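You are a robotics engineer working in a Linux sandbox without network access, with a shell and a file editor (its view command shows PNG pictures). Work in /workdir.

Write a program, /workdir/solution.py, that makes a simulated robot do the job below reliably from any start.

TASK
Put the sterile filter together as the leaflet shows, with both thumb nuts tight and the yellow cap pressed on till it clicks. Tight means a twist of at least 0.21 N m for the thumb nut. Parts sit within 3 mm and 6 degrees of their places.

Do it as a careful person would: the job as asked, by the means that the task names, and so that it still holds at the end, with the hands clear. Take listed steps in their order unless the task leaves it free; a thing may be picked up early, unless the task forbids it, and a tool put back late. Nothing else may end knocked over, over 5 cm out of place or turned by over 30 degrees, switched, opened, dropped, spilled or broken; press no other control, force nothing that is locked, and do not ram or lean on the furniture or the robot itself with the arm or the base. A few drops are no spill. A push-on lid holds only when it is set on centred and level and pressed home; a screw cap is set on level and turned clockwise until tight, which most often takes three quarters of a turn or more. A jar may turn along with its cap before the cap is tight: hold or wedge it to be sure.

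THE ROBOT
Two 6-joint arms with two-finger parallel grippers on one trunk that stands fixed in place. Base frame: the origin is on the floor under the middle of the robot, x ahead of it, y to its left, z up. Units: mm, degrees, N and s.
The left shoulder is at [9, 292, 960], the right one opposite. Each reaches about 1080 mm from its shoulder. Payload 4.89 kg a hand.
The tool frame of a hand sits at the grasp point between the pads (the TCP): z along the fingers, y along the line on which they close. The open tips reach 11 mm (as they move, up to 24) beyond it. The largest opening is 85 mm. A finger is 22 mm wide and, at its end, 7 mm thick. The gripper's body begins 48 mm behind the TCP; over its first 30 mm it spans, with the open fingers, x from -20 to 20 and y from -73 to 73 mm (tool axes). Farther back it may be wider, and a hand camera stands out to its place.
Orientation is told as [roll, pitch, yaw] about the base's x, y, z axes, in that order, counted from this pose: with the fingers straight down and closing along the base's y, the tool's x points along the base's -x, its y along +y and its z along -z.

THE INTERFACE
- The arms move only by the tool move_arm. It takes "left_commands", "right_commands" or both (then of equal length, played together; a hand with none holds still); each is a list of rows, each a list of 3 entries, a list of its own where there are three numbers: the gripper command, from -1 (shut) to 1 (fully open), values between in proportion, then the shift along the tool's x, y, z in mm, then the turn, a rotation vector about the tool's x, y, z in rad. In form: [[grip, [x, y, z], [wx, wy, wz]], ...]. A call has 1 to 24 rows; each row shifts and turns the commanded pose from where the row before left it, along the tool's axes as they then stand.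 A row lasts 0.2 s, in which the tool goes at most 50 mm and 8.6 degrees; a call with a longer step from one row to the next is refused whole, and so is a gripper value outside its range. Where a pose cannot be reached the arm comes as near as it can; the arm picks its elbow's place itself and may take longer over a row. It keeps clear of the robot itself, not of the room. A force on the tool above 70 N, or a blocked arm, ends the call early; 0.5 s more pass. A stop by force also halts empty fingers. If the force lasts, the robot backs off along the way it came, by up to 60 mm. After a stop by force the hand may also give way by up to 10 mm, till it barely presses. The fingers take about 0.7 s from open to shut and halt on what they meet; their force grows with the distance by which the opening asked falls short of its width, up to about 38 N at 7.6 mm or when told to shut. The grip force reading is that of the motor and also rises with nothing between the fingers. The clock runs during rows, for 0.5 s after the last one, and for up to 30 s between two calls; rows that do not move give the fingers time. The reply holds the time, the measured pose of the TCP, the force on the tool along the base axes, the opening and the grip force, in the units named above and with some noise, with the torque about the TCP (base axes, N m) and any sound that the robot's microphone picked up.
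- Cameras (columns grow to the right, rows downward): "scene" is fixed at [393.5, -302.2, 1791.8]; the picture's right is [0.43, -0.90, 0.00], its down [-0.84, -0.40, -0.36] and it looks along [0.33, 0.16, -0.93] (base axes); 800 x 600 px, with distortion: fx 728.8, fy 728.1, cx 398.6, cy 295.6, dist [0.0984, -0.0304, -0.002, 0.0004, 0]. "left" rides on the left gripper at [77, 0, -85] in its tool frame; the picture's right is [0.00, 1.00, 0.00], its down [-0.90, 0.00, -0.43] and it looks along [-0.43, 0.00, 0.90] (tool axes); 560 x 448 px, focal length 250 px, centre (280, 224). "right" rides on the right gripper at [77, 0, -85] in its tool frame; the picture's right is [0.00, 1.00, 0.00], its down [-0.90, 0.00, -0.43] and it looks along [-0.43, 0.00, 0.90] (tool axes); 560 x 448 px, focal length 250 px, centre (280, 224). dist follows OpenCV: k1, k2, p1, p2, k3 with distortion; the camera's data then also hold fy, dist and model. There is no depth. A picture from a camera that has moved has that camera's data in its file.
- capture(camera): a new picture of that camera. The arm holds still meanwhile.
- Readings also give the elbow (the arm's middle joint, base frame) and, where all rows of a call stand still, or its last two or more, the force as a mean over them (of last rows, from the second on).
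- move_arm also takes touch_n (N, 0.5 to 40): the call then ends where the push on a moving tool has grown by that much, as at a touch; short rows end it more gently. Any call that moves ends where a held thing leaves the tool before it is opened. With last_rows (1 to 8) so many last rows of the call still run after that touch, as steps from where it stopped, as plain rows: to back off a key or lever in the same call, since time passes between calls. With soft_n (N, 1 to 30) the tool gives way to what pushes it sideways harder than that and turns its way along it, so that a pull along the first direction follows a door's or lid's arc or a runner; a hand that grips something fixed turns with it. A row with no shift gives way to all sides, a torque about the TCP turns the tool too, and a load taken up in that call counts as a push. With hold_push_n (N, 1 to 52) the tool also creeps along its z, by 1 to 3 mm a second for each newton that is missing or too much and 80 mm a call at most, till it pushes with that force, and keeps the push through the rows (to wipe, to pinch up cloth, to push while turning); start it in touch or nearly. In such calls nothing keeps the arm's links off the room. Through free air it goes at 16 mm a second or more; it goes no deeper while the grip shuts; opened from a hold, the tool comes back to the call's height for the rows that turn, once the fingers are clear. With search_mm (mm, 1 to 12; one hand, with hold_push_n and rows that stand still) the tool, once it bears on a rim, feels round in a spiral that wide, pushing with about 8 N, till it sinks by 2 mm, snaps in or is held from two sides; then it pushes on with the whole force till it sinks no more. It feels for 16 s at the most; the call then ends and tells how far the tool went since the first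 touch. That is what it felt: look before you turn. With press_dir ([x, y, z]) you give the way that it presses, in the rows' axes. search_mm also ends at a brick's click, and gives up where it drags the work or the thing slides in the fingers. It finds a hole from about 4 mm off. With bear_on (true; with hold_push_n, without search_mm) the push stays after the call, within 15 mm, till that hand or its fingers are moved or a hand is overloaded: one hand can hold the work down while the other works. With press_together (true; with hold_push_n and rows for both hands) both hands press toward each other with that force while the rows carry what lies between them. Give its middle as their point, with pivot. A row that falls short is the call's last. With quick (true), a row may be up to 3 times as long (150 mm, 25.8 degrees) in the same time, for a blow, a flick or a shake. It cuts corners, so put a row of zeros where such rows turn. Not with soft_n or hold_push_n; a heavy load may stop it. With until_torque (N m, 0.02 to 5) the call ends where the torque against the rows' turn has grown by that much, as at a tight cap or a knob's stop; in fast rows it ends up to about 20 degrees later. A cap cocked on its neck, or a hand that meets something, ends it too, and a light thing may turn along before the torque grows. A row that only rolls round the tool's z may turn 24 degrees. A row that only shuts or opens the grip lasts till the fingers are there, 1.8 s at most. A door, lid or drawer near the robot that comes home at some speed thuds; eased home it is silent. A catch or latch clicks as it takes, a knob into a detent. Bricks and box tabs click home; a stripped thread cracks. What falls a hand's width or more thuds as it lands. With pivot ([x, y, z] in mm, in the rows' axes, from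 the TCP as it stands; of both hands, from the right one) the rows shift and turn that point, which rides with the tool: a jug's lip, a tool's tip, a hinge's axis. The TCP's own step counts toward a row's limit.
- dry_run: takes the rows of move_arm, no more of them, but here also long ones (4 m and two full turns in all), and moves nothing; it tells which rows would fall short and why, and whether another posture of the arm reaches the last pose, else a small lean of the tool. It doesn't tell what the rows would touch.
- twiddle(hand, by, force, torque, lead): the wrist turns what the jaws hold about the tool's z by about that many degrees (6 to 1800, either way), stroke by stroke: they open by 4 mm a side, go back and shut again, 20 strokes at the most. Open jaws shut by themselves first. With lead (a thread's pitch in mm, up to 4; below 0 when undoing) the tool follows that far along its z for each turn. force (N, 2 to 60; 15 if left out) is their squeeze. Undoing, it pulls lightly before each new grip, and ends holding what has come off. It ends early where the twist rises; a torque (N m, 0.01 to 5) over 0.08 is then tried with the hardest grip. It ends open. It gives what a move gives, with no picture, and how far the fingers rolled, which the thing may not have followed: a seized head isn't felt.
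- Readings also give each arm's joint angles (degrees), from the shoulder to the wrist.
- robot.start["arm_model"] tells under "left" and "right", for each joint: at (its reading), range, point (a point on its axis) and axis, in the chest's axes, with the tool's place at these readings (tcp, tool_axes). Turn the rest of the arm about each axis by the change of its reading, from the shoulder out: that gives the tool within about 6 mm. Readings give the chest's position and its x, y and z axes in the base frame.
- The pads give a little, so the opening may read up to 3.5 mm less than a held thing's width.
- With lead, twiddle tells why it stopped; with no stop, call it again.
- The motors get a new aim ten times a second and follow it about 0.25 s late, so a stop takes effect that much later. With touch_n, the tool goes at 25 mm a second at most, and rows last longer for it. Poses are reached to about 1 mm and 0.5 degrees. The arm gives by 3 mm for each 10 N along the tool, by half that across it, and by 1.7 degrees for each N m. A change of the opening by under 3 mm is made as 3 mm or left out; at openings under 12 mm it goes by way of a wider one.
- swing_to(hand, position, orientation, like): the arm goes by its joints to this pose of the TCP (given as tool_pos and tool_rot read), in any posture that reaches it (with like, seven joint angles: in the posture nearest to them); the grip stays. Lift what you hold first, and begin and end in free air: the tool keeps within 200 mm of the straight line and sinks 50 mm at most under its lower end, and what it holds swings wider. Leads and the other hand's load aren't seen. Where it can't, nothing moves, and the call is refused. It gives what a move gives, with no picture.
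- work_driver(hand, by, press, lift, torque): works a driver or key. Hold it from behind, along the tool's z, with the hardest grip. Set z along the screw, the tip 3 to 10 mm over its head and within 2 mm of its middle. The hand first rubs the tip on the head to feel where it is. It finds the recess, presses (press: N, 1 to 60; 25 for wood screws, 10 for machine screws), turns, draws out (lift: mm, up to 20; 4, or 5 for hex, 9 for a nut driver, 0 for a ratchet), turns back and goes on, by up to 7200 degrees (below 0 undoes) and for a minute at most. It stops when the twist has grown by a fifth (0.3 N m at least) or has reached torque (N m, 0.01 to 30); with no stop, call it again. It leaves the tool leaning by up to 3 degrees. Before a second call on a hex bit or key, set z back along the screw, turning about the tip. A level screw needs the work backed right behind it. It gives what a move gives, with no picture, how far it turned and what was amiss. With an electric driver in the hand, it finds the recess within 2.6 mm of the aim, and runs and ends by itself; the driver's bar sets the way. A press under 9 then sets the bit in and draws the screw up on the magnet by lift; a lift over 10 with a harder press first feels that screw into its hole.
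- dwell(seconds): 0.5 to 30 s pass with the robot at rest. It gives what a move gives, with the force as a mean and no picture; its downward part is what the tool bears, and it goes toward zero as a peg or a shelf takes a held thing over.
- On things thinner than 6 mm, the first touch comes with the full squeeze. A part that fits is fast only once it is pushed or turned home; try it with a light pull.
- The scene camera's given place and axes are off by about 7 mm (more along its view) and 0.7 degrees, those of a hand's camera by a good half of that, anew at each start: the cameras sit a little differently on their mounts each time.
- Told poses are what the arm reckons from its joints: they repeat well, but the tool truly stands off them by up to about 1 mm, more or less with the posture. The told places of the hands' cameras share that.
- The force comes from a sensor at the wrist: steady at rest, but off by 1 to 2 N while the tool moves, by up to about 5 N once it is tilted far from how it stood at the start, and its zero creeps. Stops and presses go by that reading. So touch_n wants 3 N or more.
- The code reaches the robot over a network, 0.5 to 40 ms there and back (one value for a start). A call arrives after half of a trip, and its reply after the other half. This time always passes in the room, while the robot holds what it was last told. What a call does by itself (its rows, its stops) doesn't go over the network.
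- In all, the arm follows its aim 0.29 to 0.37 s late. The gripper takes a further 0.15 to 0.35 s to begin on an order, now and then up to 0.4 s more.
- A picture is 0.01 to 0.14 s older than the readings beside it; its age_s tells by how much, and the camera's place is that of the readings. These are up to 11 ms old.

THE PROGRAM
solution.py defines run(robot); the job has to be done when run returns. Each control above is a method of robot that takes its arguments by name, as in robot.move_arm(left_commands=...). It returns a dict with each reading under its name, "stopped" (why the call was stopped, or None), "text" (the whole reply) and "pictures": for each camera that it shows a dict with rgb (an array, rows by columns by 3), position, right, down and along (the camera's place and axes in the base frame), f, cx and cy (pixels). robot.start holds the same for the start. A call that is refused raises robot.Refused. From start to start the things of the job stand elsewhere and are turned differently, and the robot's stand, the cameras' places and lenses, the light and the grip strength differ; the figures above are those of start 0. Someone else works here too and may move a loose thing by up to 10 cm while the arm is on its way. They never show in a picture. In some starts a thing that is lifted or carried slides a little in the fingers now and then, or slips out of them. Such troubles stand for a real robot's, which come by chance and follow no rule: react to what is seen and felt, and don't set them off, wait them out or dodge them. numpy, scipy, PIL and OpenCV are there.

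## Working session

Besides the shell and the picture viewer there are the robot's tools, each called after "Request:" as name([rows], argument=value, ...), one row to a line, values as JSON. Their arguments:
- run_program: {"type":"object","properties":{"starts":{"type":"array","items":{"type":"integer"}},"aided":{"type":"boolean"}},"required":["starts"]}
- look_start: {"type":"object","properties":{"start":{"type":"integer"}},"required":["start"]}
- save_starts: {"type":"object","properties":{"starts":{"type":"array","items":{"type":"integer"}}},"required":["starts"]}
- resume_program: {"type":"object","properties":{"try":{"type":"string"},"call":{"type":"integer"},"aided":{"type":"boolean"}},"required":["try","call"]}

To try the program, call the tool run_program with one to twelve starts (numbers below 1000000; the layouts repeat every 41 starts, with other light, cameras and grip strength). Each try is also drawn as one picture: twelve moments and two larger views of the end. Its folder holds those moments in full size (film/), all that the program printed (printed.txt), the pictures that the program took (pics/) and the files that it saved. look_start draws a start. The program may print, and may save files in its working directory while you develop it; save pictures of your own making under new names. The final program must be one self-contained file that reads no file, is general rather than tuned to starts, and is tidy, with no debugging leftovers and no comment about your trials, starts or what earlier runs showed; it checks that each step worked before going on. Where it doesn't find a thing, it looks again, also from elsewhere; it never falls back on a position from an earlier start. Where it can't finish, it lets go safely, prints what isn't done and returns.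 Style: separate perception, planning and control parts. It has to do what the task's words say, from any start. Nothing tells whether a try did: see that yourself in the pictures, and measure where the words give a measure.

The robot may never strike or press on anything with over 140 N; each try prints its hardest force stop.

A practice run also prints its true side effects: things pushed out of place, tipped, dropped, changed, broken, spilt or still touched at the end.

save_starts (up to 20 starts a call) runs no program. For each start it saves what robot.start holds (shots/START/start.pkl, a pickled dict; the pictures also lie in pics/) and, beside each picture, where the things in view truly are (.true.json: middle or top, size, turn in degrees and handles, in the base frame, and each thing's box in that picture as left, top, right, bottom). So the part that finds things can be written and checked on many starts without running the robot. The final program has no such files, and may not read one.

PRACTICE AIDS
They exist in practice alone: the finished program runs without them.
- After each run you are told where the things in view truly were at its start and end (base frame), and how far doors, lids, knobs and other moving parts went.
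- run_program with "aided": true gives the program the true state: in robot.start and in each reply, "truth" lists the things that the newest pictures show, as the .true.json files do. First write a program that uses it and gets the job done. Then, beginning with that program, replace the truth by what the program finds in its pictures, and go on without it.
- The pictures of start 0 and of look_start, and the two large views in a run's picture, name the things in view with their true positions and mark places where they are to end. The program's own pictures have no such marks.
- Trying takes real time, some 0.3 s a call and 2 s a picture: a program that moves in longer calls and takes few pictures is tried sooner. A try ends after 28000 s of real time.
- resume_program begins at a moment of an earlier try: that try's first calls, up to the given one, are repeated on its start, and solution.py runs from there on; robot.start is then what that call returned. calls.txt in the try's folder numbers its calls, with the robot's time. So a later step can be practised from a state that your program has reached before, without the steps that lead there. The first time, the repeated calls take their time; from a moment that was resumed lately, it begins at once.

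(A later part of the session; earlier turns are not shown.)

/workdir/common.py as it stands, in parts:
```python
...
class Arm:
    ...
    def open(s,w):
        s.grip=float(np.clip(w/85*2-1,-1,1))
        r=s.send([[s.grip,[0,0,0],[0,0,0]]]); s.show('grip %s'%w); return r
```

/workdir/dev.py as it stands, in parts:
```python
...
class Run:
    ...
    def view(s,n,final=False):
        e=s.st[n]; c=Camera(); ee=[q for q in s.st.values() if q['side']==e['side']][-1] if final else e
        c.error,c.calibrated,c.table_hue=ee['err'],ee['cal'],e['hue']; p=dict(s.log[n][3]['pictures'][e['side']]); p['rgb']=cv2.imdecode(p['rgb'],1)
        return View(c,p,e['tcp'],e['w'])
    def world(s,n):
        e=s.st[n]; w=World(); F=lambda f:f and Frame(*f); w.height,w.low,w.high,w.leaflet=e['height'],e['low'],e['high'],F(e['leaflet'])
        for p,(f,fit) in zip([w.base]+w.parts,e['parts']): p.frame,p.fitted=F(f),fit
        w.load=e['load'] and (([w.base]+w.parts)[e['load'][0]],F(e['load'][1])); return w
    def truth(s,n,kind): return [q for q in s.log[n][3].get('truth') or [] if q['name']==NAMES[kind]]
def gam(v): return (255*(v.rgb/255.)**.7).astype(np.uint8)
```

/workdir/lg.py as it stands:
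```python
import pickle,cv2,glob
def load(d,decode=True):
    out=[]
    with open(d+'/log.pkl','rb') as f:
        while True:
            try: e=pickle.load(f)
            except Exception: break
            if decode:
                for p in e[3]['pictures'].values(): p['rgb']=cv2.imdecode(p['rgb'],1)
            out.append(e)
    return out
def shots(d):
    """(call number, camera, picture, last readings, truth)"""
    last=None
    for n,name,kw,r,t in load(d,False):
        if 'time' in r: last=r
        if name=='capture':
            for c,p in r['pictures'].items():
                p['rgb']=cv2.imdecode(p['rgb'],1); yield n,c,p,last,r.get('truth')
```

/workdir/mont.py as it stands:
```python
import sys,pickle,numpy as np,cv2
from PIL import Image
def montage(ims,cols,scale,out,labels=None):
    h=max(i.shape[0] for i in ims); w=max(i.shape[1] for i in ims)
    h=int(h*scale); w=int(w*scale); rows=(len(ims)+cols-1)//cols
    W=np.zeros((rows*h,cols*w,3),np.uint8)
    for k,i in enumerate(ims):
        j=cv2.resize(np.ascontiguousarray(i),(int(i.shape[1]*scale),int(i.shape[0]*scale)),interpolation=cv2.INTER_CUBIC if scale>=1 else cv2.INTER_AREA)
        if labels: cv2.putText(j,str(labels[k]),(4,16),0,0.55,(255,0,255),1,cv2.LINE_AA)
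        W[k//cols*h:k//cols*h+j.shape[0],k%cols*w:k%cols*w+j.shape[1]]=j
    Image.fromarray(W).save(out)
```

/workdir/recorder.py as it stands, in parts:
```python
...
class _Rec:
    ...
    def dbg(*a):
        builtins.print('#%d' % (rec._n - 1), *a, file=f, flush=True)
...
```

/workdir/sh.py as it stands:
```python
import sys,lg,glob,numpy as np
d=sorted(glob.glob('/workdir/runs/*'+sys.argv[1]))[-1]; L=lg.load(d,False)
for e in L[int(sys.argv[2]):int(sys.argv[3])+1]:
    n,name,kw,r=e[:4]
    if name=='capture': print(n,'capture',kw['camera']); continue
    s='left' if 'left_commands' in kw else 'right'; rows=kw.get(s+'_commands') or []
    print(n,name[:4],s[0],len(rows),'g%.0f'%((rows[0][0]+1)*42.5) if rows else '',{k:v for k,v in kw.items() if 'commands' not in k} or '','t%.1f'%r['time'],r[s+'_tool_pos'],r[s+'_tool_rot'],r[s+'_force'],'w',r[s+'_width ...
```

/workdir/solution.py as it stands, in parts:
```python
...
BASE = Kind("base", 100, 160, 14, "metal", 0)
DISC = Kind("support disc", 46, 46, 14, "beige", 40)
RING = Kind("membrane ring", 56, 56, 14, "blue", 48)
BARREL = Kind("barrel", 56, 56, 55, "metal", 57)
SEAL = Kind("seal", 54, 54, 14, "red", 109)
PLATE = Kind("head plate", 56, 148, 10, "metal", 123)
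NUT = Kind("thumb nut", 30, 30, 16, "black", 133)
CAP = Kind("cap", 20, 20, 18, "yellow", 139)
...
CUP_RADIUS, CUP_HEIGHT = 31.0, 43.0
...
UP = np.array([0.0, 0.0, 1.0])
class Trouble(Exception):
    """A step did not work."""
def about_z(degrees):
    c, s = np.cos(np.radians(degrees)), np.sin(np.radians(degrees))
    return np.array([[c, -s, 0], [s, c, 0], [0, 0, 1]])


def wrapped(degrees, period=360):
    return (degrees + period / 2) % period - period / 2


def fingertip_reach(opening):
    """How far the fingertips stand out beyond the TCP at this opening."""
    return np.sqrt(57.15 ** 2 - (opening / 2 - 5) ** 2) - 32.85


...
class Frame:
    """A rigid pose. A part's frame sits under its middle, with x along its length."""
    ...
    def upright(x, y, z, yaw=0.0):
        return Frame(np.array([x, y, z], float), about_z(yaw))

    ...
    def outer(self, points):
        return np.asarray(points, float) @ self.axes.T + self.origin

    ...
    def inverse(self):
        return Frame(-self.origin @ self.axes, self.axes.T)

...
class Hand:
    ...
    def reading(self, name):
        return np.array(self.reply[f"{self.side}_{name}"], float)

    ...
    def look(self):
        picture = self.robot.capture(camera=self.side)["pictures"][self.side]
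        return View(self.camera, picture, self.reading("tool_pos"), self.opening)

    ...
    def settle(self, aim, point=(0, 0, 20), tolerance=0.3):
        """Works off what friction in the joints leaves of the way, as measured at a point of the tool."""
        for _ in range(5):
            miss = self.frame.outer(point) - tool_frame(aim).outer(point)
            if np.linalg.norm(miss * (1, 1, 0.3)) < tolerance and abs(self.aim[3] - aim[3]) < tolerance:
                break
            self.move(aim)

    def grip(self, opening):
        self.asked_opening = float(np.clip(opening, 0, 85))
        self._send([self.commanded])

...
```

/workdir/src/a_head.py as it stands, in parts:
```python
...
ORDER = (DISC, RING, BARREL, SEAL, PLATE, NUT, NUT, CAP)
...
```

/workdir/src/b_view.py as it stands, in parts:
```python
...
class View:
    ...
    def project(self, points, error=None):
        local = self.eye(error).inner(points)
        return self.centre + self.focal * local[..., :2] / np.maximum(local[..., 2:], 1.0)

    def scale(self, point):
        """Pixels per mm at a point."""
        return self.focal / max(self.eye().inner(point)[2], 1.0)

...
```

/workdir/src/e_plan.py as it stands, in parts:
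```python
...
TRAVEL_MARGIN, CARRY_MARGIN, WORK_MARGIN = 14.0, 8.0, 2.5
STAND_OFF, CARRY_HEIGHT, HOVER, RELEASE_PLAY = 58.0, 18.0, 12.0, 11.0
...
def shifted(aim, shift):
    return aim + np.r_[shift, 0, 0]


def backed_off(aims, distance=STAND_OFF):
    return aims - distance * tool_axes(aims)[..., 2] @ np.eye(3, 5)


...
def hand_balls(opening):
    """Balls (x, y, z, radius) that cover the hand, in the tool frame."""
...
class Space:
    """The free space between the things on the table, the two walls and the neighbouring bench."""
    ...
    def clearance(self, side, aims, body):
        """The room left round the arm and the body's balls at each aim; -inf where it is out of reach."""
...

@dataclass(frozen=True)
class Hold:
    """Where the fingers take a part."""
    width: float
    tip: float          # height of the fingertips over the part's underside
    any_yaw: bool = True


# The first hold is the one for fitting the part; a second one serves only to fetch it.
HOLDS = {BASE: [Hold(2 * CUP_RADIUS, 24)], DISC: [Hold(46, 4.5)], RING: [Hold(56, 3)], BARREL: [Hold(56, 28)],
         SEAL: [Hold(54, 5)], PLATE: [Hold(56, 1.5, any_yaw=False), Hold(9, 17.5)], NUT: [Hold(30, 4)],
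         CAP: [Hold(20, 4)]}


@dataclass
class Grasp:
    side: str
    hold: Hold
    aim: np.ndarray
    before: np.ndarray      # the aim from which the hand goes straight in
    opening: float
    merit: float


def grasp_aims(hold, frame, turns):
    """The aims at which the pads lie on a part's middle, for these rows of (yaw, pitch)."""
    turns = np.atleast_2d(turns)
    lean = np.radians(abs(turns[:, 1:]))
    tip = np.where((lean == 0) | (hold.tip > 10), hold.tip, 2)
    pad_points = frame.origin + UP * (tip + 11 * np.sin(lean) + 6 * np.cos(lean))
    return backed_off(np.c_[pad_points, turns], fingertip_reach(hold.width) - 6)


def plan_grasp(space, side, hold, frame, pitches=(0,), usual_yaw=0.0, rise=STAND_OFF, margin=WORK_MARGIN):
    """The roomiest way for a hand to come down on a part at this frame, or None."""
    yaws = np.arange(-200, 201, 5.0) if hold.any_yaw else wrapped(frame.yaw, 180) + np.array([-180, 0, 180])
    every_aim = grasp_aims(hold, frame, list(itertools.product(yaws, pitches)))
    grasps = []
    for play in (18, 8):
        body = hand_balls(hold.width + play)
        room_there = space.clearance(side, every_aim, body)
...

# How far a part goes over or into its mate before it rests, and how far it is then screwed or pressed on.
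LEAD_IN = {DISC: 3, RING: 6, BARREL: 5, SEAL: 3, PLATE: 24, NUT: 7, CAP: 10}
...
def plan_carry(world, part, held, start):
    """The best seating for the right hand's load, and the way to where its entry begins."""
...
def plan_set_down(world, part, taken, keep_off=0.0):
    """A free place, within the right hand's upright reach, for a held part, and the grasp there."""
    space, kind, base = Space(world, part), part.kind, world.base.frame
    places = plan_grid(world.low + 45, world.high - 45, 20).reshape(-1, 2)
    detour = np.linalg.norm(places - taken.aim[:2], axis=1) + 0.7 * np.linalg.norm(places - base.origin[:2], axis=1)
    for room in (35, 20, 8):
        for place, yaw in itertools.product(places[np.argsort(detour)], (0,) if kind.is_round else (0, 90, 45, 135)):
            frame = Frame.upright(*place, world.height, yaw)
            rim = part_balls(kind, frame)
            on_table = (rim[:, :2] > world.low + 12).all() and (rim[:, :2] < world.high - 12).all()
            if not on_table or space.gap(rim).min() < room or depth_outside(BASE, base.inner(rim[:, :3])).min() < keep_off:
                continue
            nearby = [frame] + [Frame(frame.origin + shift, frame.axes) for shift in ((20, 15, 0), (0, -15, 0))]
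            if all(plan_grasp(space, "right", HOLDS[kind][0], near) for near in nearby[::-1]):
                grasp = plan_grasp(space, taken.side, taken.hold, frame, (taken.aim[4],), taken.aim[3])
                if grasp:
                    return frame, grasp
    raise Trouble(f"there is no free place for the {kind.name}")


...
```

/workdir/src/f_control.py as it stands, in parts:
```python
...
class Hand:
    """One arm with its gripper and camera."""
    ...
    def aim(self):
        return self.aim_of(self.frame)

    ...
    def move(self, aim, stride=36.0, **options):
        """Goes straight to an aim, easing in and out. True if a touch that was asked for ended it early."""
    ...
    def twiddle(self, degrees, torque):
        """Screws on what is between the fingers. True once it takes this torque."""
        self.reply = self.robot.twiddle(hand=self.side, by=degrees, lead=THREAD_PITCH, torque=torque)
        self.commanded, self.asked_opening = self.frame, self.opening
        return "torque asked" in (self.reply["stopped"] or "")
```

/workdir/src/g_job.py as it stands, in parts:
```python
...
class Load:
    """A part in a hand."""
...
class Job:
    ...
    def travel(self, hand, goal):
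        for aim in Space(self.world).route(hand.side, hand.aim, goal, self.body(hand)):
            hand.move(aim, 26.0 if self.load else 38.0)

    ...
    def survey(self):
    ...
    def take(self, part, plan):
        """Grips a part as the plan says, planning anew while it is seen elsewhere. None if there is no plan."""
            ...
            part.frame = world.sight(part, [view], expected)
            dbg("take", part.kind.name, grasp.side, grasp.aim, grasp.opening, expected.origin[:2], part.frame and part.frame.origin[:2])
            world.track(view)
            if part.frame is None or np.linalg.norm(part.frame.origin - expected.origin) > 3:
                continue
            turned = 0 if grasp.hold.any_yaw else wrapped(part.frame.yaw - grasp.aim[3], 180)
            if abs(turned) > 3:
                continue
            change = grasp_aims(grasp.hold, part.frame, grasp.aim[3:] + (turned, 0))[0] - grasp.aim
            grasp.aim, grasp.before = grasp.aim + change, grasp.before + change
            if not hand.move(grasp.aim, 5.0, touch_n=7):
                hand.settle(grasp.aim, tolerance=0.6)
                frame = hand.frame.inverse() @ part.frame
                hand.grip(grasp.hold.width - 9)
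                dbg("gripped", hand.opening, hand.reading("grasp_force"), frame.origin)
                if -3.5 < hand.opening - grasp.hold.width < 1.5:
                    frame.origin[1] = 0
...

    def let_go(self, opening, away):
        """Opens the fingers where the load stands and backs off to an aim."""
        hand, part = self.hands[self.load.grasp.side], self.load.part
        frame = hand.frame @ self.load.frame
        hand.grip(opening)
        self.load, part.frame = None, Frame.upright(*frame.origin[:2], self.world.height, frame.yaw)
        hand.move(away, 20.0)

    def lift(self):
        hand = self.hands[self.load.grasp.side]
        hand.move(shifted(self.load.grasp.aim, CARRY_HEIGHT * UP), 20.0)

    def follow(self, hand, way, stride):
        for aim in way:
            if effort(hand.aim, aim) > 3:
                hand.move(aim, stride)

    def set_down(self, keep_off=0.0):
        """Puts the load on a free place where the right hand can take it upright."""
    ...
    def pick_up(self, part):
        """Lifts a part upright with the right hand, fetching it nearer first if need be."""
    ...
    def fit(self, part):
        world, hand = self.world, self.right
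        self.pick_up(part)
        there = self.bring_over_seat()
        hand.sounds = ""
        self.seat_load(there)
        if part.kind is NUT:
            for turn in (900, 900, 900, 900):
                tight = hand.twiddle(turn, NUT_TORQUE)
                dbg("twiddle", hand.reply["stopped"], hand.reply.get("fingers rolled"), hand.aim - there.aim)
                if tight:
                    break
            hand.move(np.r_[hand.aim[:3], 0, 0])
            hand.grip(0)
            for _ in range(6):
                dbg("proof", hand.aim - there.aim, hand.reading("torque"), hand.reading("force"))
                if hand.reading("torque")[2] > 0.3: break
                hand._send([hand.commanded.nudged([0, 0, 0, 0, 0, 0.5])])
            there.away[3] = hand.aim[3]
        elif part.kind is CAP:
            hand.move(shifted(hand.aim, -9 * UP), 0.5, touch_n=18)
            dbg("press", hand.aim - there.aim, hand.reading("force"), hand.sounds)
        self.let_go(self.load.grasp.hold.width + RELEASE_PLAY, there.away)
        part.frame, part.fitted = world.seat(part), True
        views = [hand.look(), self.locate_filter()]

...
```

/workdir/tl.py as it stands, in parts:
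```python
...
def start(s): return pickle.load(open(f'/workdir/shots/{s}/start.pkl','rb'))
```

```bash
cd /workdir && cat runs/017*/dbg.txt
```

```text
[('filte', -93.0), ('head ', -93.0), ('thumb', -59.0), ('thumb', -144.0)]
37.3 0.21 [0.09, -0.08, 0.06] [-1.5, 0.5, 0.4] 21.4 None [('filte', -93.0), ('head ', -93.0), ('thumb', -59.0), ('thumb', -144.0)]
34.3 0.19 [-0.08, -0.19, 0.1] [-1.3, 1.0, -0.2] 21.6 None [('filte', -93.0), ('head ', -93.0), ('thumb', -59.0), ('thumb', -144.0)]
31.2 0.15 [0.14, 0.01, -0.03] [0.0, -0.6, 0.0] 22.2 None [('filte', -93.0), ('head ', -93.0), ('thumb', -59.0), ('thumb', -144.0)]
28.2 0.15 [0.12, 0.04, -0.04] [0.2, -0.1, -0.2] 21.7 None [('filte', -93.0), ('head ', -93.0), ('thumb', -59.0), ('thumb', -144.0)]
24.9 -0.04 [-0.05, -0.09, -0.05] [-1.7, 0.4, 0.5] 21.6 None [('filte', -93.0), ('head ', -93.0), ('thumb', -59.0), ('thumb', -144.0)]
22.3 0.2 [0.16, -0.08, 0.08] [-1.4, 0.8, 0.2] 21.9 None [('filte', -93.0), ('head ', -93.0), ('thumb', -59.0), ('thumb', -144.0)]
19.5 0.31 [-0.24, -0.17, 0.14] [-0.9, 0.8, 0.2] 21.8 None [('filte', -93.0), ('head ', -93.0), ('thumb', -59.0), ('thumb', -144.0)]
16.5 0.3 [-0.17, -0.09, 0.2] [0.3, 0.7, -0.2] 22.0 None [('filte', -93.0), ('head ', -93.0), ('thumb', -59.0), ('thumb', -145.0)]
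13.4 0.32 [0.12, -0.1, 0.13] [-1.6, -0.5, -0.4] 21.9 None [('filte', -93.0), ('head ', -93.0), ('thumb', -59.0), ('thumb', -145.0)]
10.1 0.26 [0.06, -0.03, 0.12] [-1.1, -0.7, -0.2] 21.7 None [('filte', -93.0), ('head ', -93.0), ('thumb', -59.0), ('thumb', -146.0)]
7.0 0.18 [-0.15, -0.15, 0.1] [-0.4, 0.4, -0.2] 21.8 None [('filte', -93.0), ('head ', -93.0), ('thumb', -59.0), ('thumb', -146.0)]
4.3 0.22 [0.19, -0.17, 0.05] [-1.6, -0.3, -0.4] 22.0 None [('filte', -93.0), ('head ', -93.0), ('thumb', -59.0), ('thumb', -146.0)]
1.0 0.17 [-0.32, -0.17, 0.04] [-1.1, 0.1, 0.1] 21.6 None [('filte', -93.0), ('head ', -93.0), ('thumb', -59.0), ('thumb', -146.0)]
-1.9 0.17 [-0.21, -0.1, 0.0] [-1.1, -0.3, -0.3] 21.9 None [('filte', -93.0), ('head ', -93.0), ('thumb', -59.0), ('thumb', -146.0)]
-5.0 0.12 [-0.23, -0.09, -0.04] [-0.5, 0.1, 0.0] 21.2 None [('filte', -93.0), ('head ', -93.0), ('thumb', -59.0), ('thumb', -146.0)]
-8.1 0.0 [-0.12, -0.19, 0.03] [-0.8, 1.0, 0.3] 21.8 None [('filte', -93.0), ('head ', -93.0), ('thumb', -59.0), ('thumb', -146.0)]
[('filte', -93.0), ('head ', -93.0), ('thumb', -59.0), ('thumb', -146.0)]
```

```bash
cd /workdir && cat src/a_head.py src/b_view.py src/c_find.py src/d_world.py src/e_plan.py src/f_control.py > solution.py; cat >> solution.py <<'E'
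def run(robot):
    h=Hand(robot,'right'); f=open('dbg.txt','w')
    def tr():
        T=robot.capture(camera='right')['truth']; return [(q['name'][:5],q['yaw']) for q in T if q['name'] in('thumb nut','filter base','head plate')]
    for by,t in ((60,0.26),(60,0.26),(60,0.3),(60,0.36),(900,0.36),(120,0.45),(120,0.6),(60,0.3),(60,0.26)):
        h.move(np.r_[h.aim[:3],0,0]); h.twiddle(by,t); r=h.reply
        print(by,t,h.aim.round(1),r['time'],r['stopped'],r['fingers rolled'],r['strokes'],r.get('heard'),tr(),file=f,flush=True)
E
```

```text
(no output)
```

Request:
resume_program(try="016_start13", call=251, aided=true)

```text
start 13: the program ran to its end; ended at 924 s after 27 calls; force stops 0; side effects: none; picture: runs/018_start13/film.png
truly, at the start (base frame, mm): filter base middle [778.0, -207.0, 813.0], turned -93.0 degrees; porous support disc middle [703.0, 77.0, 747.0], turned 37.0 degrees; membrane ring middle [906.0, 87.0, 747.0], turned 133.0 degrees; filter barrel middle [721.0, -20.0, 767.0], turned 26.0 degrees; stepped seal middle [678.0, -477.0, 747.0], turned 44.0 degrees; head plate middle [670.0, -217.0, 754.0], turned -92.0 degrees; thumb nut middle [725.0, -346.0, 748.0], turned -51.0 degrees; thumb nut middle [773.0, -461.0, 748.0], turned 100.0 degrees; inlet cap middle [807.0, -383.0, 749.0], turned 126.0 degrees; track shoe middle [495.0, 301.0, 768.0], turned -95.0 degrees; retaining cap middle [390.0, 295.0, 747.0], turned 90.0 degrees; track shoe middle [494.0, 379.0, 768.0], turned -86.0 degrees; star nut middle [410.0, 365.0, 748.0], turned 90.0 degrees
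truly, at the end (base frame, mm): filter base middle [778.0, -207.0, 813.0], turned -93.0 degrees; porous support disc middle [777.0, -207.0, 787.0], turned 99.0 degrees; membrane ring middle [778.0, -206.0, 795.0], turned 98.0 degrees; filter barrel middle [777.0, -207.0, 824.0], turned 63.0 degrees; stepped seal middle [777.0, -207.0, 855.0], turned 21.0 degrees; head plate middle [777.0, -206.0, 877.0], turned -93.0 degrees; thumb nut middle [773.0, -267.0, 881.0], turned -59.0 degrees; thumb nut middle [780.0, -147.0, 881.0], turned -147.0 degrees; filter leaflet middle [956.0, -244.0, 873.0], turned -87.0 degrees; track shoe middle [495.0, 301.0, 768.0], turned -95.0 degrees; track shoe middle [494.0, 379.0, 768.0], turned -86.0 degrees; star nut middle [410.0, 365.0, 748.0], turned 90.0 degrees; retaining cap middle [390.0, 295.0, 747.0], turned 90.0 degrees; star nut middle [338.0, 365.0, 748.0], turned 90.0 degrees; pump drive middle [465.0, 510.0, 811.0], turned -90.0 degrees; rotor guard middle [338.0, 505.0, 745.0], turned -93.0 degrees
```

```bash
cd /workdir && cat runs/018*/dbg.txt
```

```text
60 0.26 [ 7.802e+02 -1.467e+02  9.007e+02 -1.090e+01  2.000e-01] 774.7 the twist at the wrist rose to the torque asked for 8.0 2 None [('filte', -93.0), ('head ', -93.0), ('thumb', -59.0), ('thumb', -144.0)]
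60 0.26 [ 7.805e+02 -1.468e+02  9.007e+02 -1.030e+01  2.000e-01] 789.1 the twist at the wrist rose to the torque asked for 8.0 2 None [('filte', -93.0), ('head ', -93.0), ('thumb', -59.0), ('thumb', -144.0)]
60 0.3 [ 7.804e+02 -1.468e+02  9.006e+02 -1.190e+01  2.000e-01] 803.9 the twist at the wrist rose to the torque asked for 9.0 2 None [('filte', -93.0), ('head ', -93.0), ('thumb', -59.0), ('thumb', -144.0)]
60 0.36 [ 780.1 -147.   900.5  -59.8    0. ] 813.9 None 60.0 1 None [('filte', -93.0), ('head ', -93.0), ('thumb', -59.0), ('thumb', -145.0)]
900 0.36 [ 780.3 -146.   900.9   65.2    0. ] 865.3 the twist at the wrist rose to the torque asked for 183.0 6 None [('filte', -93.0), ('head ', -93.0), ('thumb', -59.0), ('thumb', -146.0)]
120 0.45 [ 780.2 -146.5  901.  -120.2    0. ] 877.5 None 120.0 2 None [('filte', -93.0), ('head ', -93.0), ('thumb', -147.0)]
120 0.6 [ 779.8 -147.   900.8 -119.7    0. ] 891.2 None 120.0 2 None [('filte', -93.0), ('head ', -93.0), ('thumb', -147.0)]
60 0.3 [ 780.1 -146.8  900.5  -13.3    0. ] 909.1 the twist at the wrist rose to the torque asked for 0.0 2 None [('filte', -93.0), ('head ', -93.0), ('thumb', -59.0), ('thumb', -147.0)]
60 0.26 [ 780.2 -146.8  900.5  -12.8    0. ] 924.4 the twist at the wrist rose to the torque asked for 0.0 2 None [('filte', -93.0), ('head ', -93.0), ('thumb', -59.0), ('thumb', -147.0)]
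```

```bash
cd /workdir && python3 - <<'E'
p='src/e_plan.py'; s=open(p).read()
a=s.index('@dataclass(frozen=True)\nclass Hold'); b=s.index('# How far a part goes over')
s=s[:a]+'''@dataclass(frozen=True)
class Hold:
    """Where the fingers take a part."""
    width: float
    height: float       # over the part's underside, of the point of the pads that lies PAD_DEPTH from their tips
    any_yaw: bool = True


PAD_DEPTH = 6.0
PITCHES = range(-51, 52, 3)
# The first hold is the one for fitting the part; a second one serves only to fetch it.
HOLDS = {BASE: [Hold(2 * CUP_RADIUS, 30)], DISC: [Hold(46, 10.5)], RING: [Hold(56, 8.5)], BARREL: [Hold(56, 34)],
         SEAL: [Hold(54, 11)], PLATE: [Hold(56, 7.5, any_yaw=False), Hold(9, 23.5)], NUT: [Hold(30, 10)],
         CAP: [Hold(20, 10)]}


@dataclass
class Grasp:
    side: str
    hold: Hold
    aim: np.ndarray
    before: np.ndarray      # the aim from which the hand goes straight in
    opening: float
    merit: float
    tip_by: float = 0.0     # the change of pitch before the part is set down
    raised: float = 0.0     # how much higher the pads then are than on an upright part


def grasp_aims(hold, frame, turns, floor):
    """The aims at which the pads lie on a part's axis, clear of the table, for these rows of (yaw, pitch)."""
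    turns = np.atleast_2d(turns)
    lean = np.radians(abs(turns[:, 1]))
    pad_points = np.tile(frame.outer(hold.height * UP), (len(turns), 1))
    pad_points[:, 2] = np.maximum(pad_points[:, 2], floor + 1.5 + 12 * np.sin(lean) + PAD_DEPTH * np.cos(lean))
    return backed_off(np.c_[pad_points, turns], fingertip_reach(hold.width) - PAD_DEPTH)


def half_turns(yaw):
    return wrapped(yaw, 180) + np.array([-180, 0, 180])


def plan_grasp(space, side, hold, frame, pitches=(0,), yaws=None, usual_yaw=0.0, rise=STAND_OFF, margin=WORK_MARGIN):
    """The roomiest way for a hand to come down on a part at this frame, or None."""
    if yaws is None:
        yaws = np.arange(-200, 201, 5.0) if hold.any_yaw else half_turns(frame.yaw)
    every_aim = grasp_aims(hold, frame, list(itertools.product(yaws, pitches)), space.floor)
    grasps = []
    for play in (18, 8):
        body = hand_balls(hold.width + play)
        room_there = space.clearance(side, every_aim, body)
        aims, room_there = every_aim[room_there >= margin], room_there[room_there >= margin]
        if not len(aims):
            continue
        approaches = [shifted(aims, rise * UP)]
        if any(pitches):
            approaches += [backed_off(aims, rise), shifted(aims, (-rise / 2, 0, rise))]
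        for befores in approaches:
            steps = np.linspace(aims, befores, int(rise / 19) + 1)[1:]
            room = np.min([space.clearance(side, step, body) for step in steps] + [room_there], axis=0)
            merit = (np.minimum(room, 18) + 0.6 * play - 0.25 * abs(aims[:, 4]) - 0.02 * abs(aims[:, 3] - usual_yaw)
                     - 100 * (room < margin))
            best = merit.argmax()
            if room[best] >= margin:
                grasps.append(Grasp(side, hold, aims[best], befores[best], hold.width + play, merit[best]))
    return max(grasps, key=lambda grasp: grasp.merit, default=None)


'''+s[b:]
s=s.replace('''                grasp = plan_grasp(space, taken.side, taken.hold, frame, (taken.aim[4],), taken.aim[3])
''','''                grasp = plan_grasp(space, taken.side, taken.hold, Frame(frame.origin + taken.raised * UP, frame.axes),
                                   (taken.aim[4] + taken.tip_by,), usual_yaw=taken.aim[3])
''')
s+='''

def aims_around(space, side, target, body, heights):
    """Aims from which the camera sees a point from all sides, each at the lowest of these heights with room."""
    aims = []
    for yaw in (-140, -70, 0, 70, 140):
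        options = np.array([np.r_[target - back * about_z(yaw + swing)[:, 0] + height * UP, yaw + swing, pitch]
                            for height in heights for back in (0.4 * height, 0, -50)
                            for swing in (0, -20, 20) for pitch in (0, -15)])
        aims += list(options[space.clearance(side, options, body) > TRAVEL_MARGIN + 2][:1])
    return aims
'''
open(p,'w').write(s)
p='src/g_job.py'; s=open(p).read()
a=s.index('            change = grasp_aims('); b=s.index('    def let_go')
s=s[:a]+'''            change = grasp_aims(grasp.hold, part.frame, grasp.aim[3:] + (turned, 0), world.height)[0] - grasp.aim
            grasp.aim, grasp.before = grasp.aim + change, grasp.before + change
            if self.close_on(part, grasp):
                return grasp
        raise Trouble(f"the {part.kind.name} could not be gripped")

    def close_on(self, part, grasp):
        """Goes in from before the grasp and grips. If it meets something or the width is wrong, it backs out."""
        hand = self.hands[grasp.side]
        if not hand.move(grasp.aim, 5.0, touch_n=7):
            hand.settle(grasp.aim, tolerance=0.6)
            frame = hand.frame.inverse() @ part.frame
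            hand.grip(grasp.hold.width - 9)
            dbg("gripped", hand.opening, hand.reading("grasp_force"), frame.origin)
            if -4 < hand.opening - grasp.hold.width < 1.5:
                frame.origin[1] -= frame.outer(grasp.hold.height * UP)[1]
                self.load, part.frame = Load(part, grasp, frame), None
                return True
            hand.grip(grasp.opening)
        hand.move(grasp.before)
        return False

'''+s[b:]
a=s.index('            hand.move(np.r_[hand.aim[:3], 0, 0])'); b=s.index('            there.away[3]')
s=s[:a]+s[b:]
open(p,'w').write(s)
E
cat > sab1.py <<'E'


def _views(job, target, heights):
    hand = job.right; hand.grip(85)
    for aim in aims_around(Space(job.world), "right", target, job.body(hand), heights):
        job.travel(hand, aim); hand.look()
def _assemble(job):
    job.survey(); w = job.world; hand = job.right
    seed = int(job.right.robot.start['pictures']['scene']['rgb'].sum()) ; rng = np.random.default_rng(seed)
    x = w.base.frame.origin[0]
    if abs(x - 764) < 4:
        for part in [w.parts[i] for i in (0, 1, 2, 3, 5, 7)]:
            frame = part.frame
            try:
                for step in range(2):
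                    hold = HOLDS[part.kind][0]
                    if step == 0: g = job.take(part, lambda sp, p: plan_grasp(sp, "right", hold, p.frame, (-45,)))
                    else:
                        g = plan_grasp(Space(w, part), "right", hold, part.frame, (-45,), yaws=[yaw]); hand.grip(g.opening); job.travel(hand, g.before); job.close_on(part, g)
                    g.tip_by = 90; g.raised = part.kind.width / 2 - hold.height if step == 0 else 0
                    job.lift(); job.set_down(); yaw = hand.aim[3]
                    c = job._pad
                    dbg("DATA", part.kind.name, step, c); part.frame = Frame.upright(*(c - hold.height * UP))
                    _views(job, c, (80, 120, 170, 220))
            except Exception as e: dbg("fail", repr(e)); job.load = None; hand.grip(85)
        return
    k = int(rng.integers(2, 6)) if x > 860 else 5 if x > 800 else 2
    for part in w.parts[:k]:
        for _ in range(3):
            try: job.fit(part); break
            except Dropped: job.load = None; hand.grip(85)
    for part in w.parts[k:]:
        try:
            job.pick_up(part); load = job.load
            seating, way = plan_carry(w, part, load.frame, hand.aim)
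            top, over = seating.entry[1:3]; job.follow(hand, way + [top], 26.0)
            stop = top + (over - top) * rng.uniform(0.35, 0.9); hand.move(stop, 26.0)
            job.load = None; hand.grip(hand.opening + 8)
        except Dropped: job.load = None
        hand.grip(hand.opening + 12); hand.move(np.r_[hand.aim[:2], w.height + 235, hand.aim[3:]])
        dbg("DATA", part.kind.name, "drop", hand.aim[:3])
        _views(job, np.r_[hand.aim[:2], w.height + 50], (150, 190, 230))
Job.assemble = _assemble
_lg = Job.let_go
def _let_go(job, *a):
    job._pad = (job.hands[job.load.grasp.side].frame @ job.load.frame).outer(job.load.grasp.hold.height * UP); _lg(job, *a)
Job.let_go = _let_go
E
cat src/*.py sab1.py recorder.py > solution.py; python3 -m py_compile solution.py
```

```text
(no output)
```

Request:
run_program(starts=[19,54,48,45], aided=true)

```text
start 19: the program ran to its end; ended at 580 s after 293 calls; force stops 0; side effects: none; picture: runs/019_start19/film.png
truly, at the start (base frame, mm): filter base middle [766.0, -181.0, 813.0], turned -82.0 degrees; porous support disc middle [727.0, -321.0, 747.0], turned 5.0 degrees; membrane ring middle [679.0, 1.0, 747.0], turned 60.0 degrees; filter barrel middle [774.0, 7.0, 767.0], turned -32.0 degrees; stepped seal middle [763.0, -435.0, 747.0], turned -115.0 degrees; head plate middle [627.0, -260.0, 754.0], turned 76.0 degrees; thumb nut middle [667.0, -449.0, 748.0], turned 138.0 degrees; thumb nut middle [660.0, -579.0, 748.0], turned -2.0 degrees; inlet cap middle [657.0, -380.0, 749.0], turned 55.0 degrees
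truly, at the end (base frame, mm): filter base middle [766.0, -181.0, 813.0], turned -82.0 degrees; porous support disc middle [722.0, -311.0, 763.0], turned -120.0 degrees; membrane ring middle [661.0, -10.0, 747.0], turned 91.0 degrees; filter barrel middle [776.0, 7.0, 767.0], turned -32.0 degrees; stepped seal middle [763.0, -435.0, 747.0], turned -115.0 degrees; head plate middle [627.0, -260.0, 754.0], turned 76.0 degrees; thumb nut middle [643.0, -447.0, 748.0], turned 65.0 degrees; thumb nut middle [660.0, -579.0, 748.0], turned -2.0 degrees; inlet cap middle [660.0, -367.0, 749.0], turned 124.0 degrees; filter leaflet middle [944.0, -217.0, 873.0], turned -90.0 degrees; pump leaflet middle [669.0, 510.0, 873.0], turned -90.0 degrees

start 54: the program ran to its end; ended at 509 s after 275 calls; force stops 0; side effects: fh head on the floor; picture: runs/019_start54/film.png
truly, at the start (base frame, mm): filter base middle [778.0, -207.0, 813.0], turned -93.0 degrees; porous support disc middle [703.0, 77.0, 747.0], turned 37.0 degrees; membrane ring middle [906.0, 87.0, 747.0], turned 133.0 degrees; filter barrel middle [721.0, -20.0, 767.0], turned 26.0 degrees; stepped seal middle [678.0, -477.0, 747.0], turned 44.0 degrees; head plate middle [670.0, -217.0, 754.0], turned -92.0 degrees; thumb nut middle [725.0, -346.0, 748.0], turned -51.0 degrees; thumb nut middle [773.0, -461.0, 748.0], turned 100.0 degrees; inlet cap middle [807.0, -383.0, 749.0], turned 126.0 degrees; track shoe middle [495.0, 301.0, 768.0], turned -95.0 degrees
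truly, at the end (base frame, mm): filter base middle [778.0, -207.0, 813.0], turned -93.0 degrees; porous support disc middle [778.0, -207.0, 787.0], turned 104.0 degrees; membrane ring middle [673.0, -218.0, 757.0], turned 30.0 degrees; filter barrel middle [751.0, 127.0, 768.0], turned -102.0 degrees; stepped seal middle [681.0, -219.0, 747.0], turned 118.0 degrees; head plate middle [394.0, -152.0, 13.0], turned 125.0 degrees; thumb nut middle [677.0, -378.0, 748.0], turned -82.0 degrees; thumb nut middle [659.0, -82.0, 748.0], turned 144.0 degrees; inlet cap middle [818.0, -250.0, 764.0], turned -101.0 degrees; filter leaflet middle [956.0, -244.0, 873.0], turned -87.0 degrees; pump leaflet middle [719.0, 510.0, 873.0], turned -90.0 degrees

start 48: the program ran to its end; ended at 500 s after 278 calls; force stops 0; side effects: none; picture: runs/019_start48/film.png
truly, at the start (base frame, mm): filter base middle [855.0, -181.0, 813.0], turned -89.0 degrees; porous support disc middle [715.0, 120.0, 747.0], turned 78.0 degrees; membrane ring middle [872.0, 39.0, 747.0], turned -150.0 degrees; filter barrel middle [1000.0, 89.0, 767.0], turned -152.0 degrees; stepped seal middle [862.0, -350.0, 747.0], turned -83.0 degrees; head plate middle [744.0, -52.0, 754.0], turned -84.0 degrees; thumb nut middle [793.0, -419.0, 748.0], turned 120.0 degrees; thumb nut middle [835.0, -515.0, 748.0], turned 111.0 degrees; inlet cap middle [744.0, -222.0, 749.0], turned 180.0 degrees; track shoe middle [546.0, 351.0, 768.0], turned -95.0 degrees; retaining cap middle [440.0, 345.0, 747.0], turned 90.0 degrees; door middle [100.0, -622.0, 999.0], turned to 0.0 degrees (shut 0.0, open 100.0); track shoe middle [545.0, 429.0, 768.0], turned -86.0 degrees; star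 nut middle [460.0, 415.0, 748.0], turned 90.0 degrees
truly, at the end (base frame, mm): filter base middle [856.0, -181.0, 813.0], turned -89.0 degrees; membrane ring middle [854.0, -181.0, 795.0], turned 141.0 degrees; filter barrel middle [854.0, -182.0, 824.0], turned -111.0 degrees; stepped seal middle [854.0, -181.0, 855.0], turned -91.0 degrees; head plate middle [855.0, -180.0, 877.0], turned -89.0 degrees; thumb nut middle [757.0, -424.0, 755.0], turned 115.0 degrees; thumb nut middle [838.0, -399.0, 748.0], turned 107.0 degrees; inlet cap middle [834.0, -182.0, 882.0], turned 161.0 degrees; filter leaflet middle [1029.0, -201.0, 873.0], turned -91.0 degrees
truly, parts that move: door turns from 0 (shut) to 100 (open) degrees: 0 at the start, 0 to 0 on the way, 0 at the end

start 45: the program ran to its end; ended at 465 s after 247 calls; force stops 0; side effects: fh nut0 on the floor; fh nut1 on the floor; picture: runs/019_start45/film.png
truly, at the start (base frame, mm): filter base middle [863.0, -289.0, 813.0], turned -95.0 degrees; porous support disc middle [808.0, 25.0, 747.0], turned 104.0 degrees; membrane ring middle [733.0, -174.0, 747.0], turned -176.0 degrees; filter barrel middle [864.0, -78.0, 767.0], turned 152.0 degrees; stepped seal middle [722.0, -477.0, 747.0], turned -171.0 degrees; head plate middle [747.0, -301.0, 754.0], turned -92.0 degrees; thumb nut middle [882.0, -484.0, 748.0], turned 24.0 degrees; thumb nut middle [910.0, -557.0, 748.0], turned -25.0 degrees; inlet cap middle [799.0, -501.0, 749.0], turned 157.0 degrees; track shoe middle [546.0, 251.0, 768.0], turned -95.0 degrees; door middle [100.0, -722.0, 999.0], turned to 0.0 degrees (shut 0.0, open 100.0); retaining cap middle [440.0, 245.0, 747.0], turned 90.0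 degrees; track shoe middle [544.0, 329.0, 768.0], turned -86.0 degrees; star nut middle [460.0, 315.0, 748.0], turned 90.0 degrees; star nut middle [388.0, 315.0, 748.0], turned 90.0 degrees
truly, at the end (base frame, mm): filter base middle [862.0, -289.0, 813.0], turned -95.0 degrees; porous support disc middle [860.0, -290.0, 787.0], turned 30.0 degrees; membrane ring middle [861.0, -290.0, 795.0], turned -91.0 degrees; filter barrel middle [861.0, -289.0, 824.0], turned -169.0 degrees; stepped seal middle [861.0, -289.0, 855.0], turned -156.0 degrees; head plate middle [860.0, -290.0, 877.0], turned -95.0 degrees; inlet cap middle [676.0, -289.0, 750.0], turned -112.0 degrees; filter leaflet middle [1040.0, -265.0, 873.0], turned -88.0 degrees; pump leaflet middle [769.0, 460.0, 873.0], turned -90.0 degrees
truly, parts that move: door turns from 0 (shut) to 100 (open) degrees: 0 at the start, 0 to 0 on the way, 0 at the end
```

```bash
cd /workdir && cat > tmp/t14.py <<'E'
exec(open('/workdir/dev.py').read())
import re
def cases(d):
    R=Run(d); L=[l for l in open(R.d+'/dbg.txt')]
    for l in L:
        if 'fail' in l: print(l[:150])
        if 'DATA' in l:
            n=int(l.split()[0][1:]); kind=[k for k in ORDER if k.name in l][0]; ns=[]
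            for m in R.ns:
                if m>n and R.st[m]['w']<84: break
                if m>n: ns.append(m)
            yield R,kind,ns,np.array([float(x) for x in re.findall(r'-?\d+\.\d*',l)])
if __name__=='__main__':
  ims=[]
  for d in sys.argv[1:]:
    for R,kind,ns,c in cases(d):
        T=[q for n in ns for q in R.truth(n,kind)]; q=min(T,key=lambda q:np.linalg.norm(q['centre']-c),default=None); print(d,kind.name,ns,c,q and (q['centre'],q['tilt']))
        for n in (ns+ns)[:5]:
            v=R.view(n); p=v.project(q['centre'] if q else c); z=150/(kind.width*1.5*v.scale(q['centre'] if q else c)); M=np.array([[z,0,75-p[0]*z],[0,z,75-p[1]*z]])
            ims.append(cv2.warpAffine(gam(v),M,(150,150),flags=cv2.INTER_CUBIC))
  montage(ims,10,1,'tmp/m.png')
E
python3 tmp/t14.py 019_start19
```

```text
019_start19 support disc [51, 53, 56, 58, 60] [ 717.07 -324.84  763.25] ([722.0, -310.0, 763.0], 90)
#60 fail AttributeError("'NoneType' object has no attribute 'opening'")

019_start19 membrane ring [75, 77, 79, 81, 83, 95, 97, 99, 101, 103, 106] [675.57  -6.23 769.31] ([674.0, -9.0, 768.0], 90)
019_start19 membrane ring [95, 97, 99, 101, 103, 106] [661.38  -6.92 763.64] ([661.0, -10.0, 747.0], 180)
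#159 fail Trouble('the barrel could not be gripped')

#200 fail Trouble('the seal could not be gripped')

019_start19 thumb nut [216, 218, 220, 222, 224, 240, 242, 244, 246, 248] [ 657.81 -446.9   754.44] ([657.0, -443.0, 755.0], 90)
019_start19 thumb nut [240, 242, 244, 246, 248] [ 641.61 -446.82  751.72] ([643.0, -447.0, 748.0], 180)
019_start19 cap [263, 265, 267, 269, 271, 285, 287, 289, 291, 293] [ 657.12 -367.57  752.25] ([656.0, -367.0, 750.0], 90)
019_start19 cap [285, 287, 289, 291, 293] [ 661.97 -367.33  752.05] ([660.0, -367.0, 749.0], 180)
```

View /workdir/tmp/m.png

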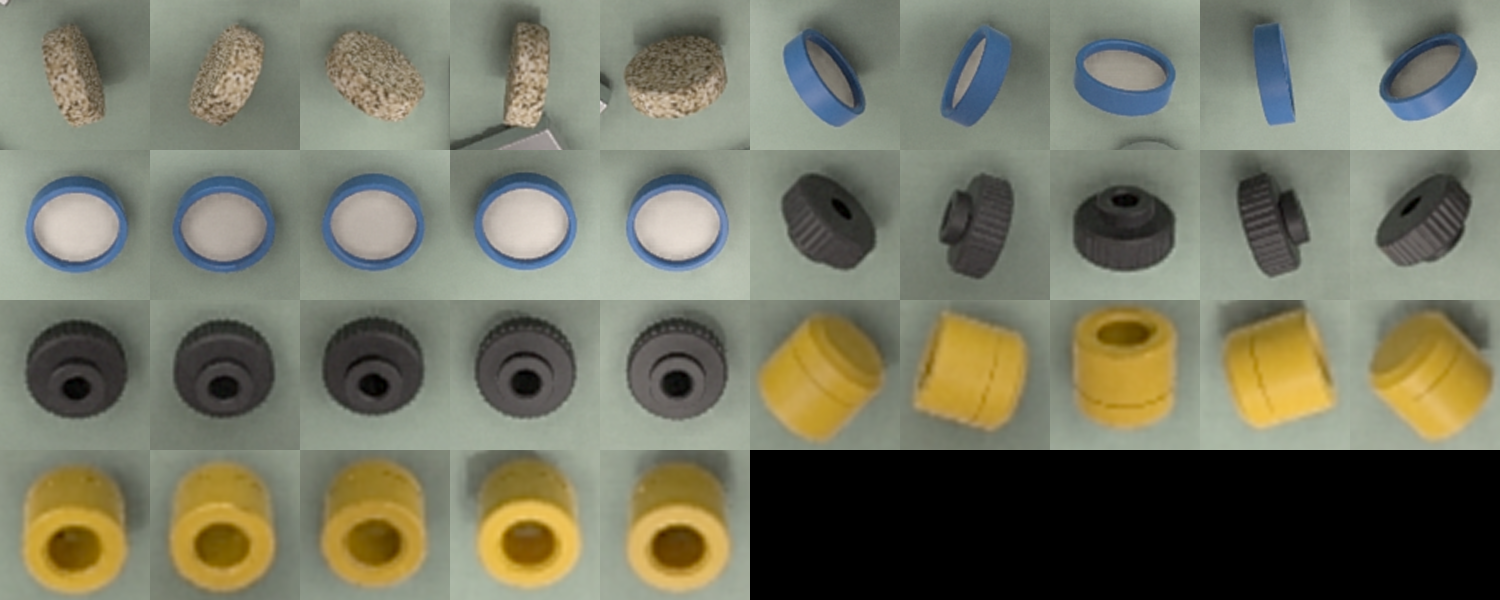

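```bash
cd /workdir && grep -E 'take (barrel|seal)' -A1 runs/019_start19/dbg.txt | sed -n '1,3p;10,12p' | cut -c1-150; python3 sh.py 019_start19 110 114;  python3 sh.py 019_start19 163 167; python3 tmp/t14.py 019_start54 019_start48 019_start45
```

```text
#110 take barrel right [766.21  10.76 782.61 -20.   -45.  ] 74 [775.16   7.5 ] None
#117 take barrel right [766.15  10.53 782.61 -20.   -45.  ] 74 [775.1    7.27] None
#124 take barrel right [766.45  11.23 782.61 -20.   -45.  ] 74 [775.4    7.97] None
#165 take seal right [ 766.66 -426.46  763.14 -115.    -45.  ] 72 [ 762.51 -435.37] None
#170 take seal right [ 766.81 -426.12  763.14 -115.    -45.  ] 72 [ 762.65 -435.03] None
#175 take seal right [ 766.95 -426.23  763.14 -115.    -45.  ] 72 [ 762.8  -435.13] None
110 capture right
111 move r 12 g74  t230.1 [664.1, -211.2, 998.8] [0.0, -8.1, -0.4] [0.4, 1.3, 0.7] w 73.8 0.0  
112 move r 8 g74  t232.3 [695.4, -387.3, 1044.0] [0.3, -8.2, 0.2] [0.5, 0.6, 0.3] w 73.8 0.1  
113 capture right
114 move r 1 g74  t233.3 [695.4, -387.0, 1044.0] [0.3, -8.2, 0.2] [0.7, 0.8, 0.3] w 73.8 0.1  
163 move r 15 g72  t318.1 [766.3, -208.0, 954.8] [0.2, -45.1, -115.1] [0.4, 0.7, 2.0] w 72.1 0.1  
164 move r 10 g72  t320.7 [765.0, -426.1, 820.9] [-0.2, -45.3, -115.0] [-0.1, 0.8, 1.6] w 72.1 0.0  
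165 capture right
166 move r 19 g72  t325.3 [695.6, -387.4, 1043.8] [0.1, -7.9, -0.3] [0.8, 0.2, 0.1] w 72.1 0.0  
167 capture right
019_start54 barrel [121, 123, 125, 127, 129] [ 728.2 -152.5  974.6] ([751.0, 127.0, 768.0], 90)
019_start54 seal [160, 162, 164, 166, 168] [ 767.4 -214.1  974.8] ([769.0, -213.0, 807.0], 13)
019_start54 head plate [187, 189, 191, 193, 195] [ 735.1 -204.   974.7] ([394.0, -152.0, 13.0], 143)
019_start54 thumb nut [214, 216, 218, 220, 222] [ 763.1 -276.8  974.9] ([677.0, -378.0, 748.0], 180)
019_start54 thumb nut [241, 243, 245, 247, 249] [ 782.3 -111.7  975.2] ([659.0, -82.0, 748.0], 0)
019_start54 cap [267, 269, 271, 273, 275] [ 818.9 -220.   974.9] ([818.0, -250.0, 764.0], 180)
019_start48 thumb nut [211, 213, 215, 217, 219] [ 837.1 -252.2  975.1] ([757.0, -424.0, 755.0], 90)
019_start48 thumb nut [244, 246, 248, 250, 252] [ 837.6 -398.8  974.5] ([838.0, -399.0, 748.0], 0)
019_start48 cap [270, 272, 274, 276, 278] [ 834.5 -181.6  974.7] ([834.0, -182.0, 882.0], 0)
019_start45 thumb nut [175, 177, 179, 181, 183] [ 869.7 -358.9  975.7] ([910.0, -557.0, 748.0], 0)
019_start45 thumb nut [213, 215, 217, 219, 221] [ 848.3 -223.4  976.1] ([208.0, -141.0, 8.0], 0)
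019_start45 cap [239, 241, 243, 245, 247] [ 831.2 -294.2  975.7] ([676.0, -289.0, 750.0], 90)
```

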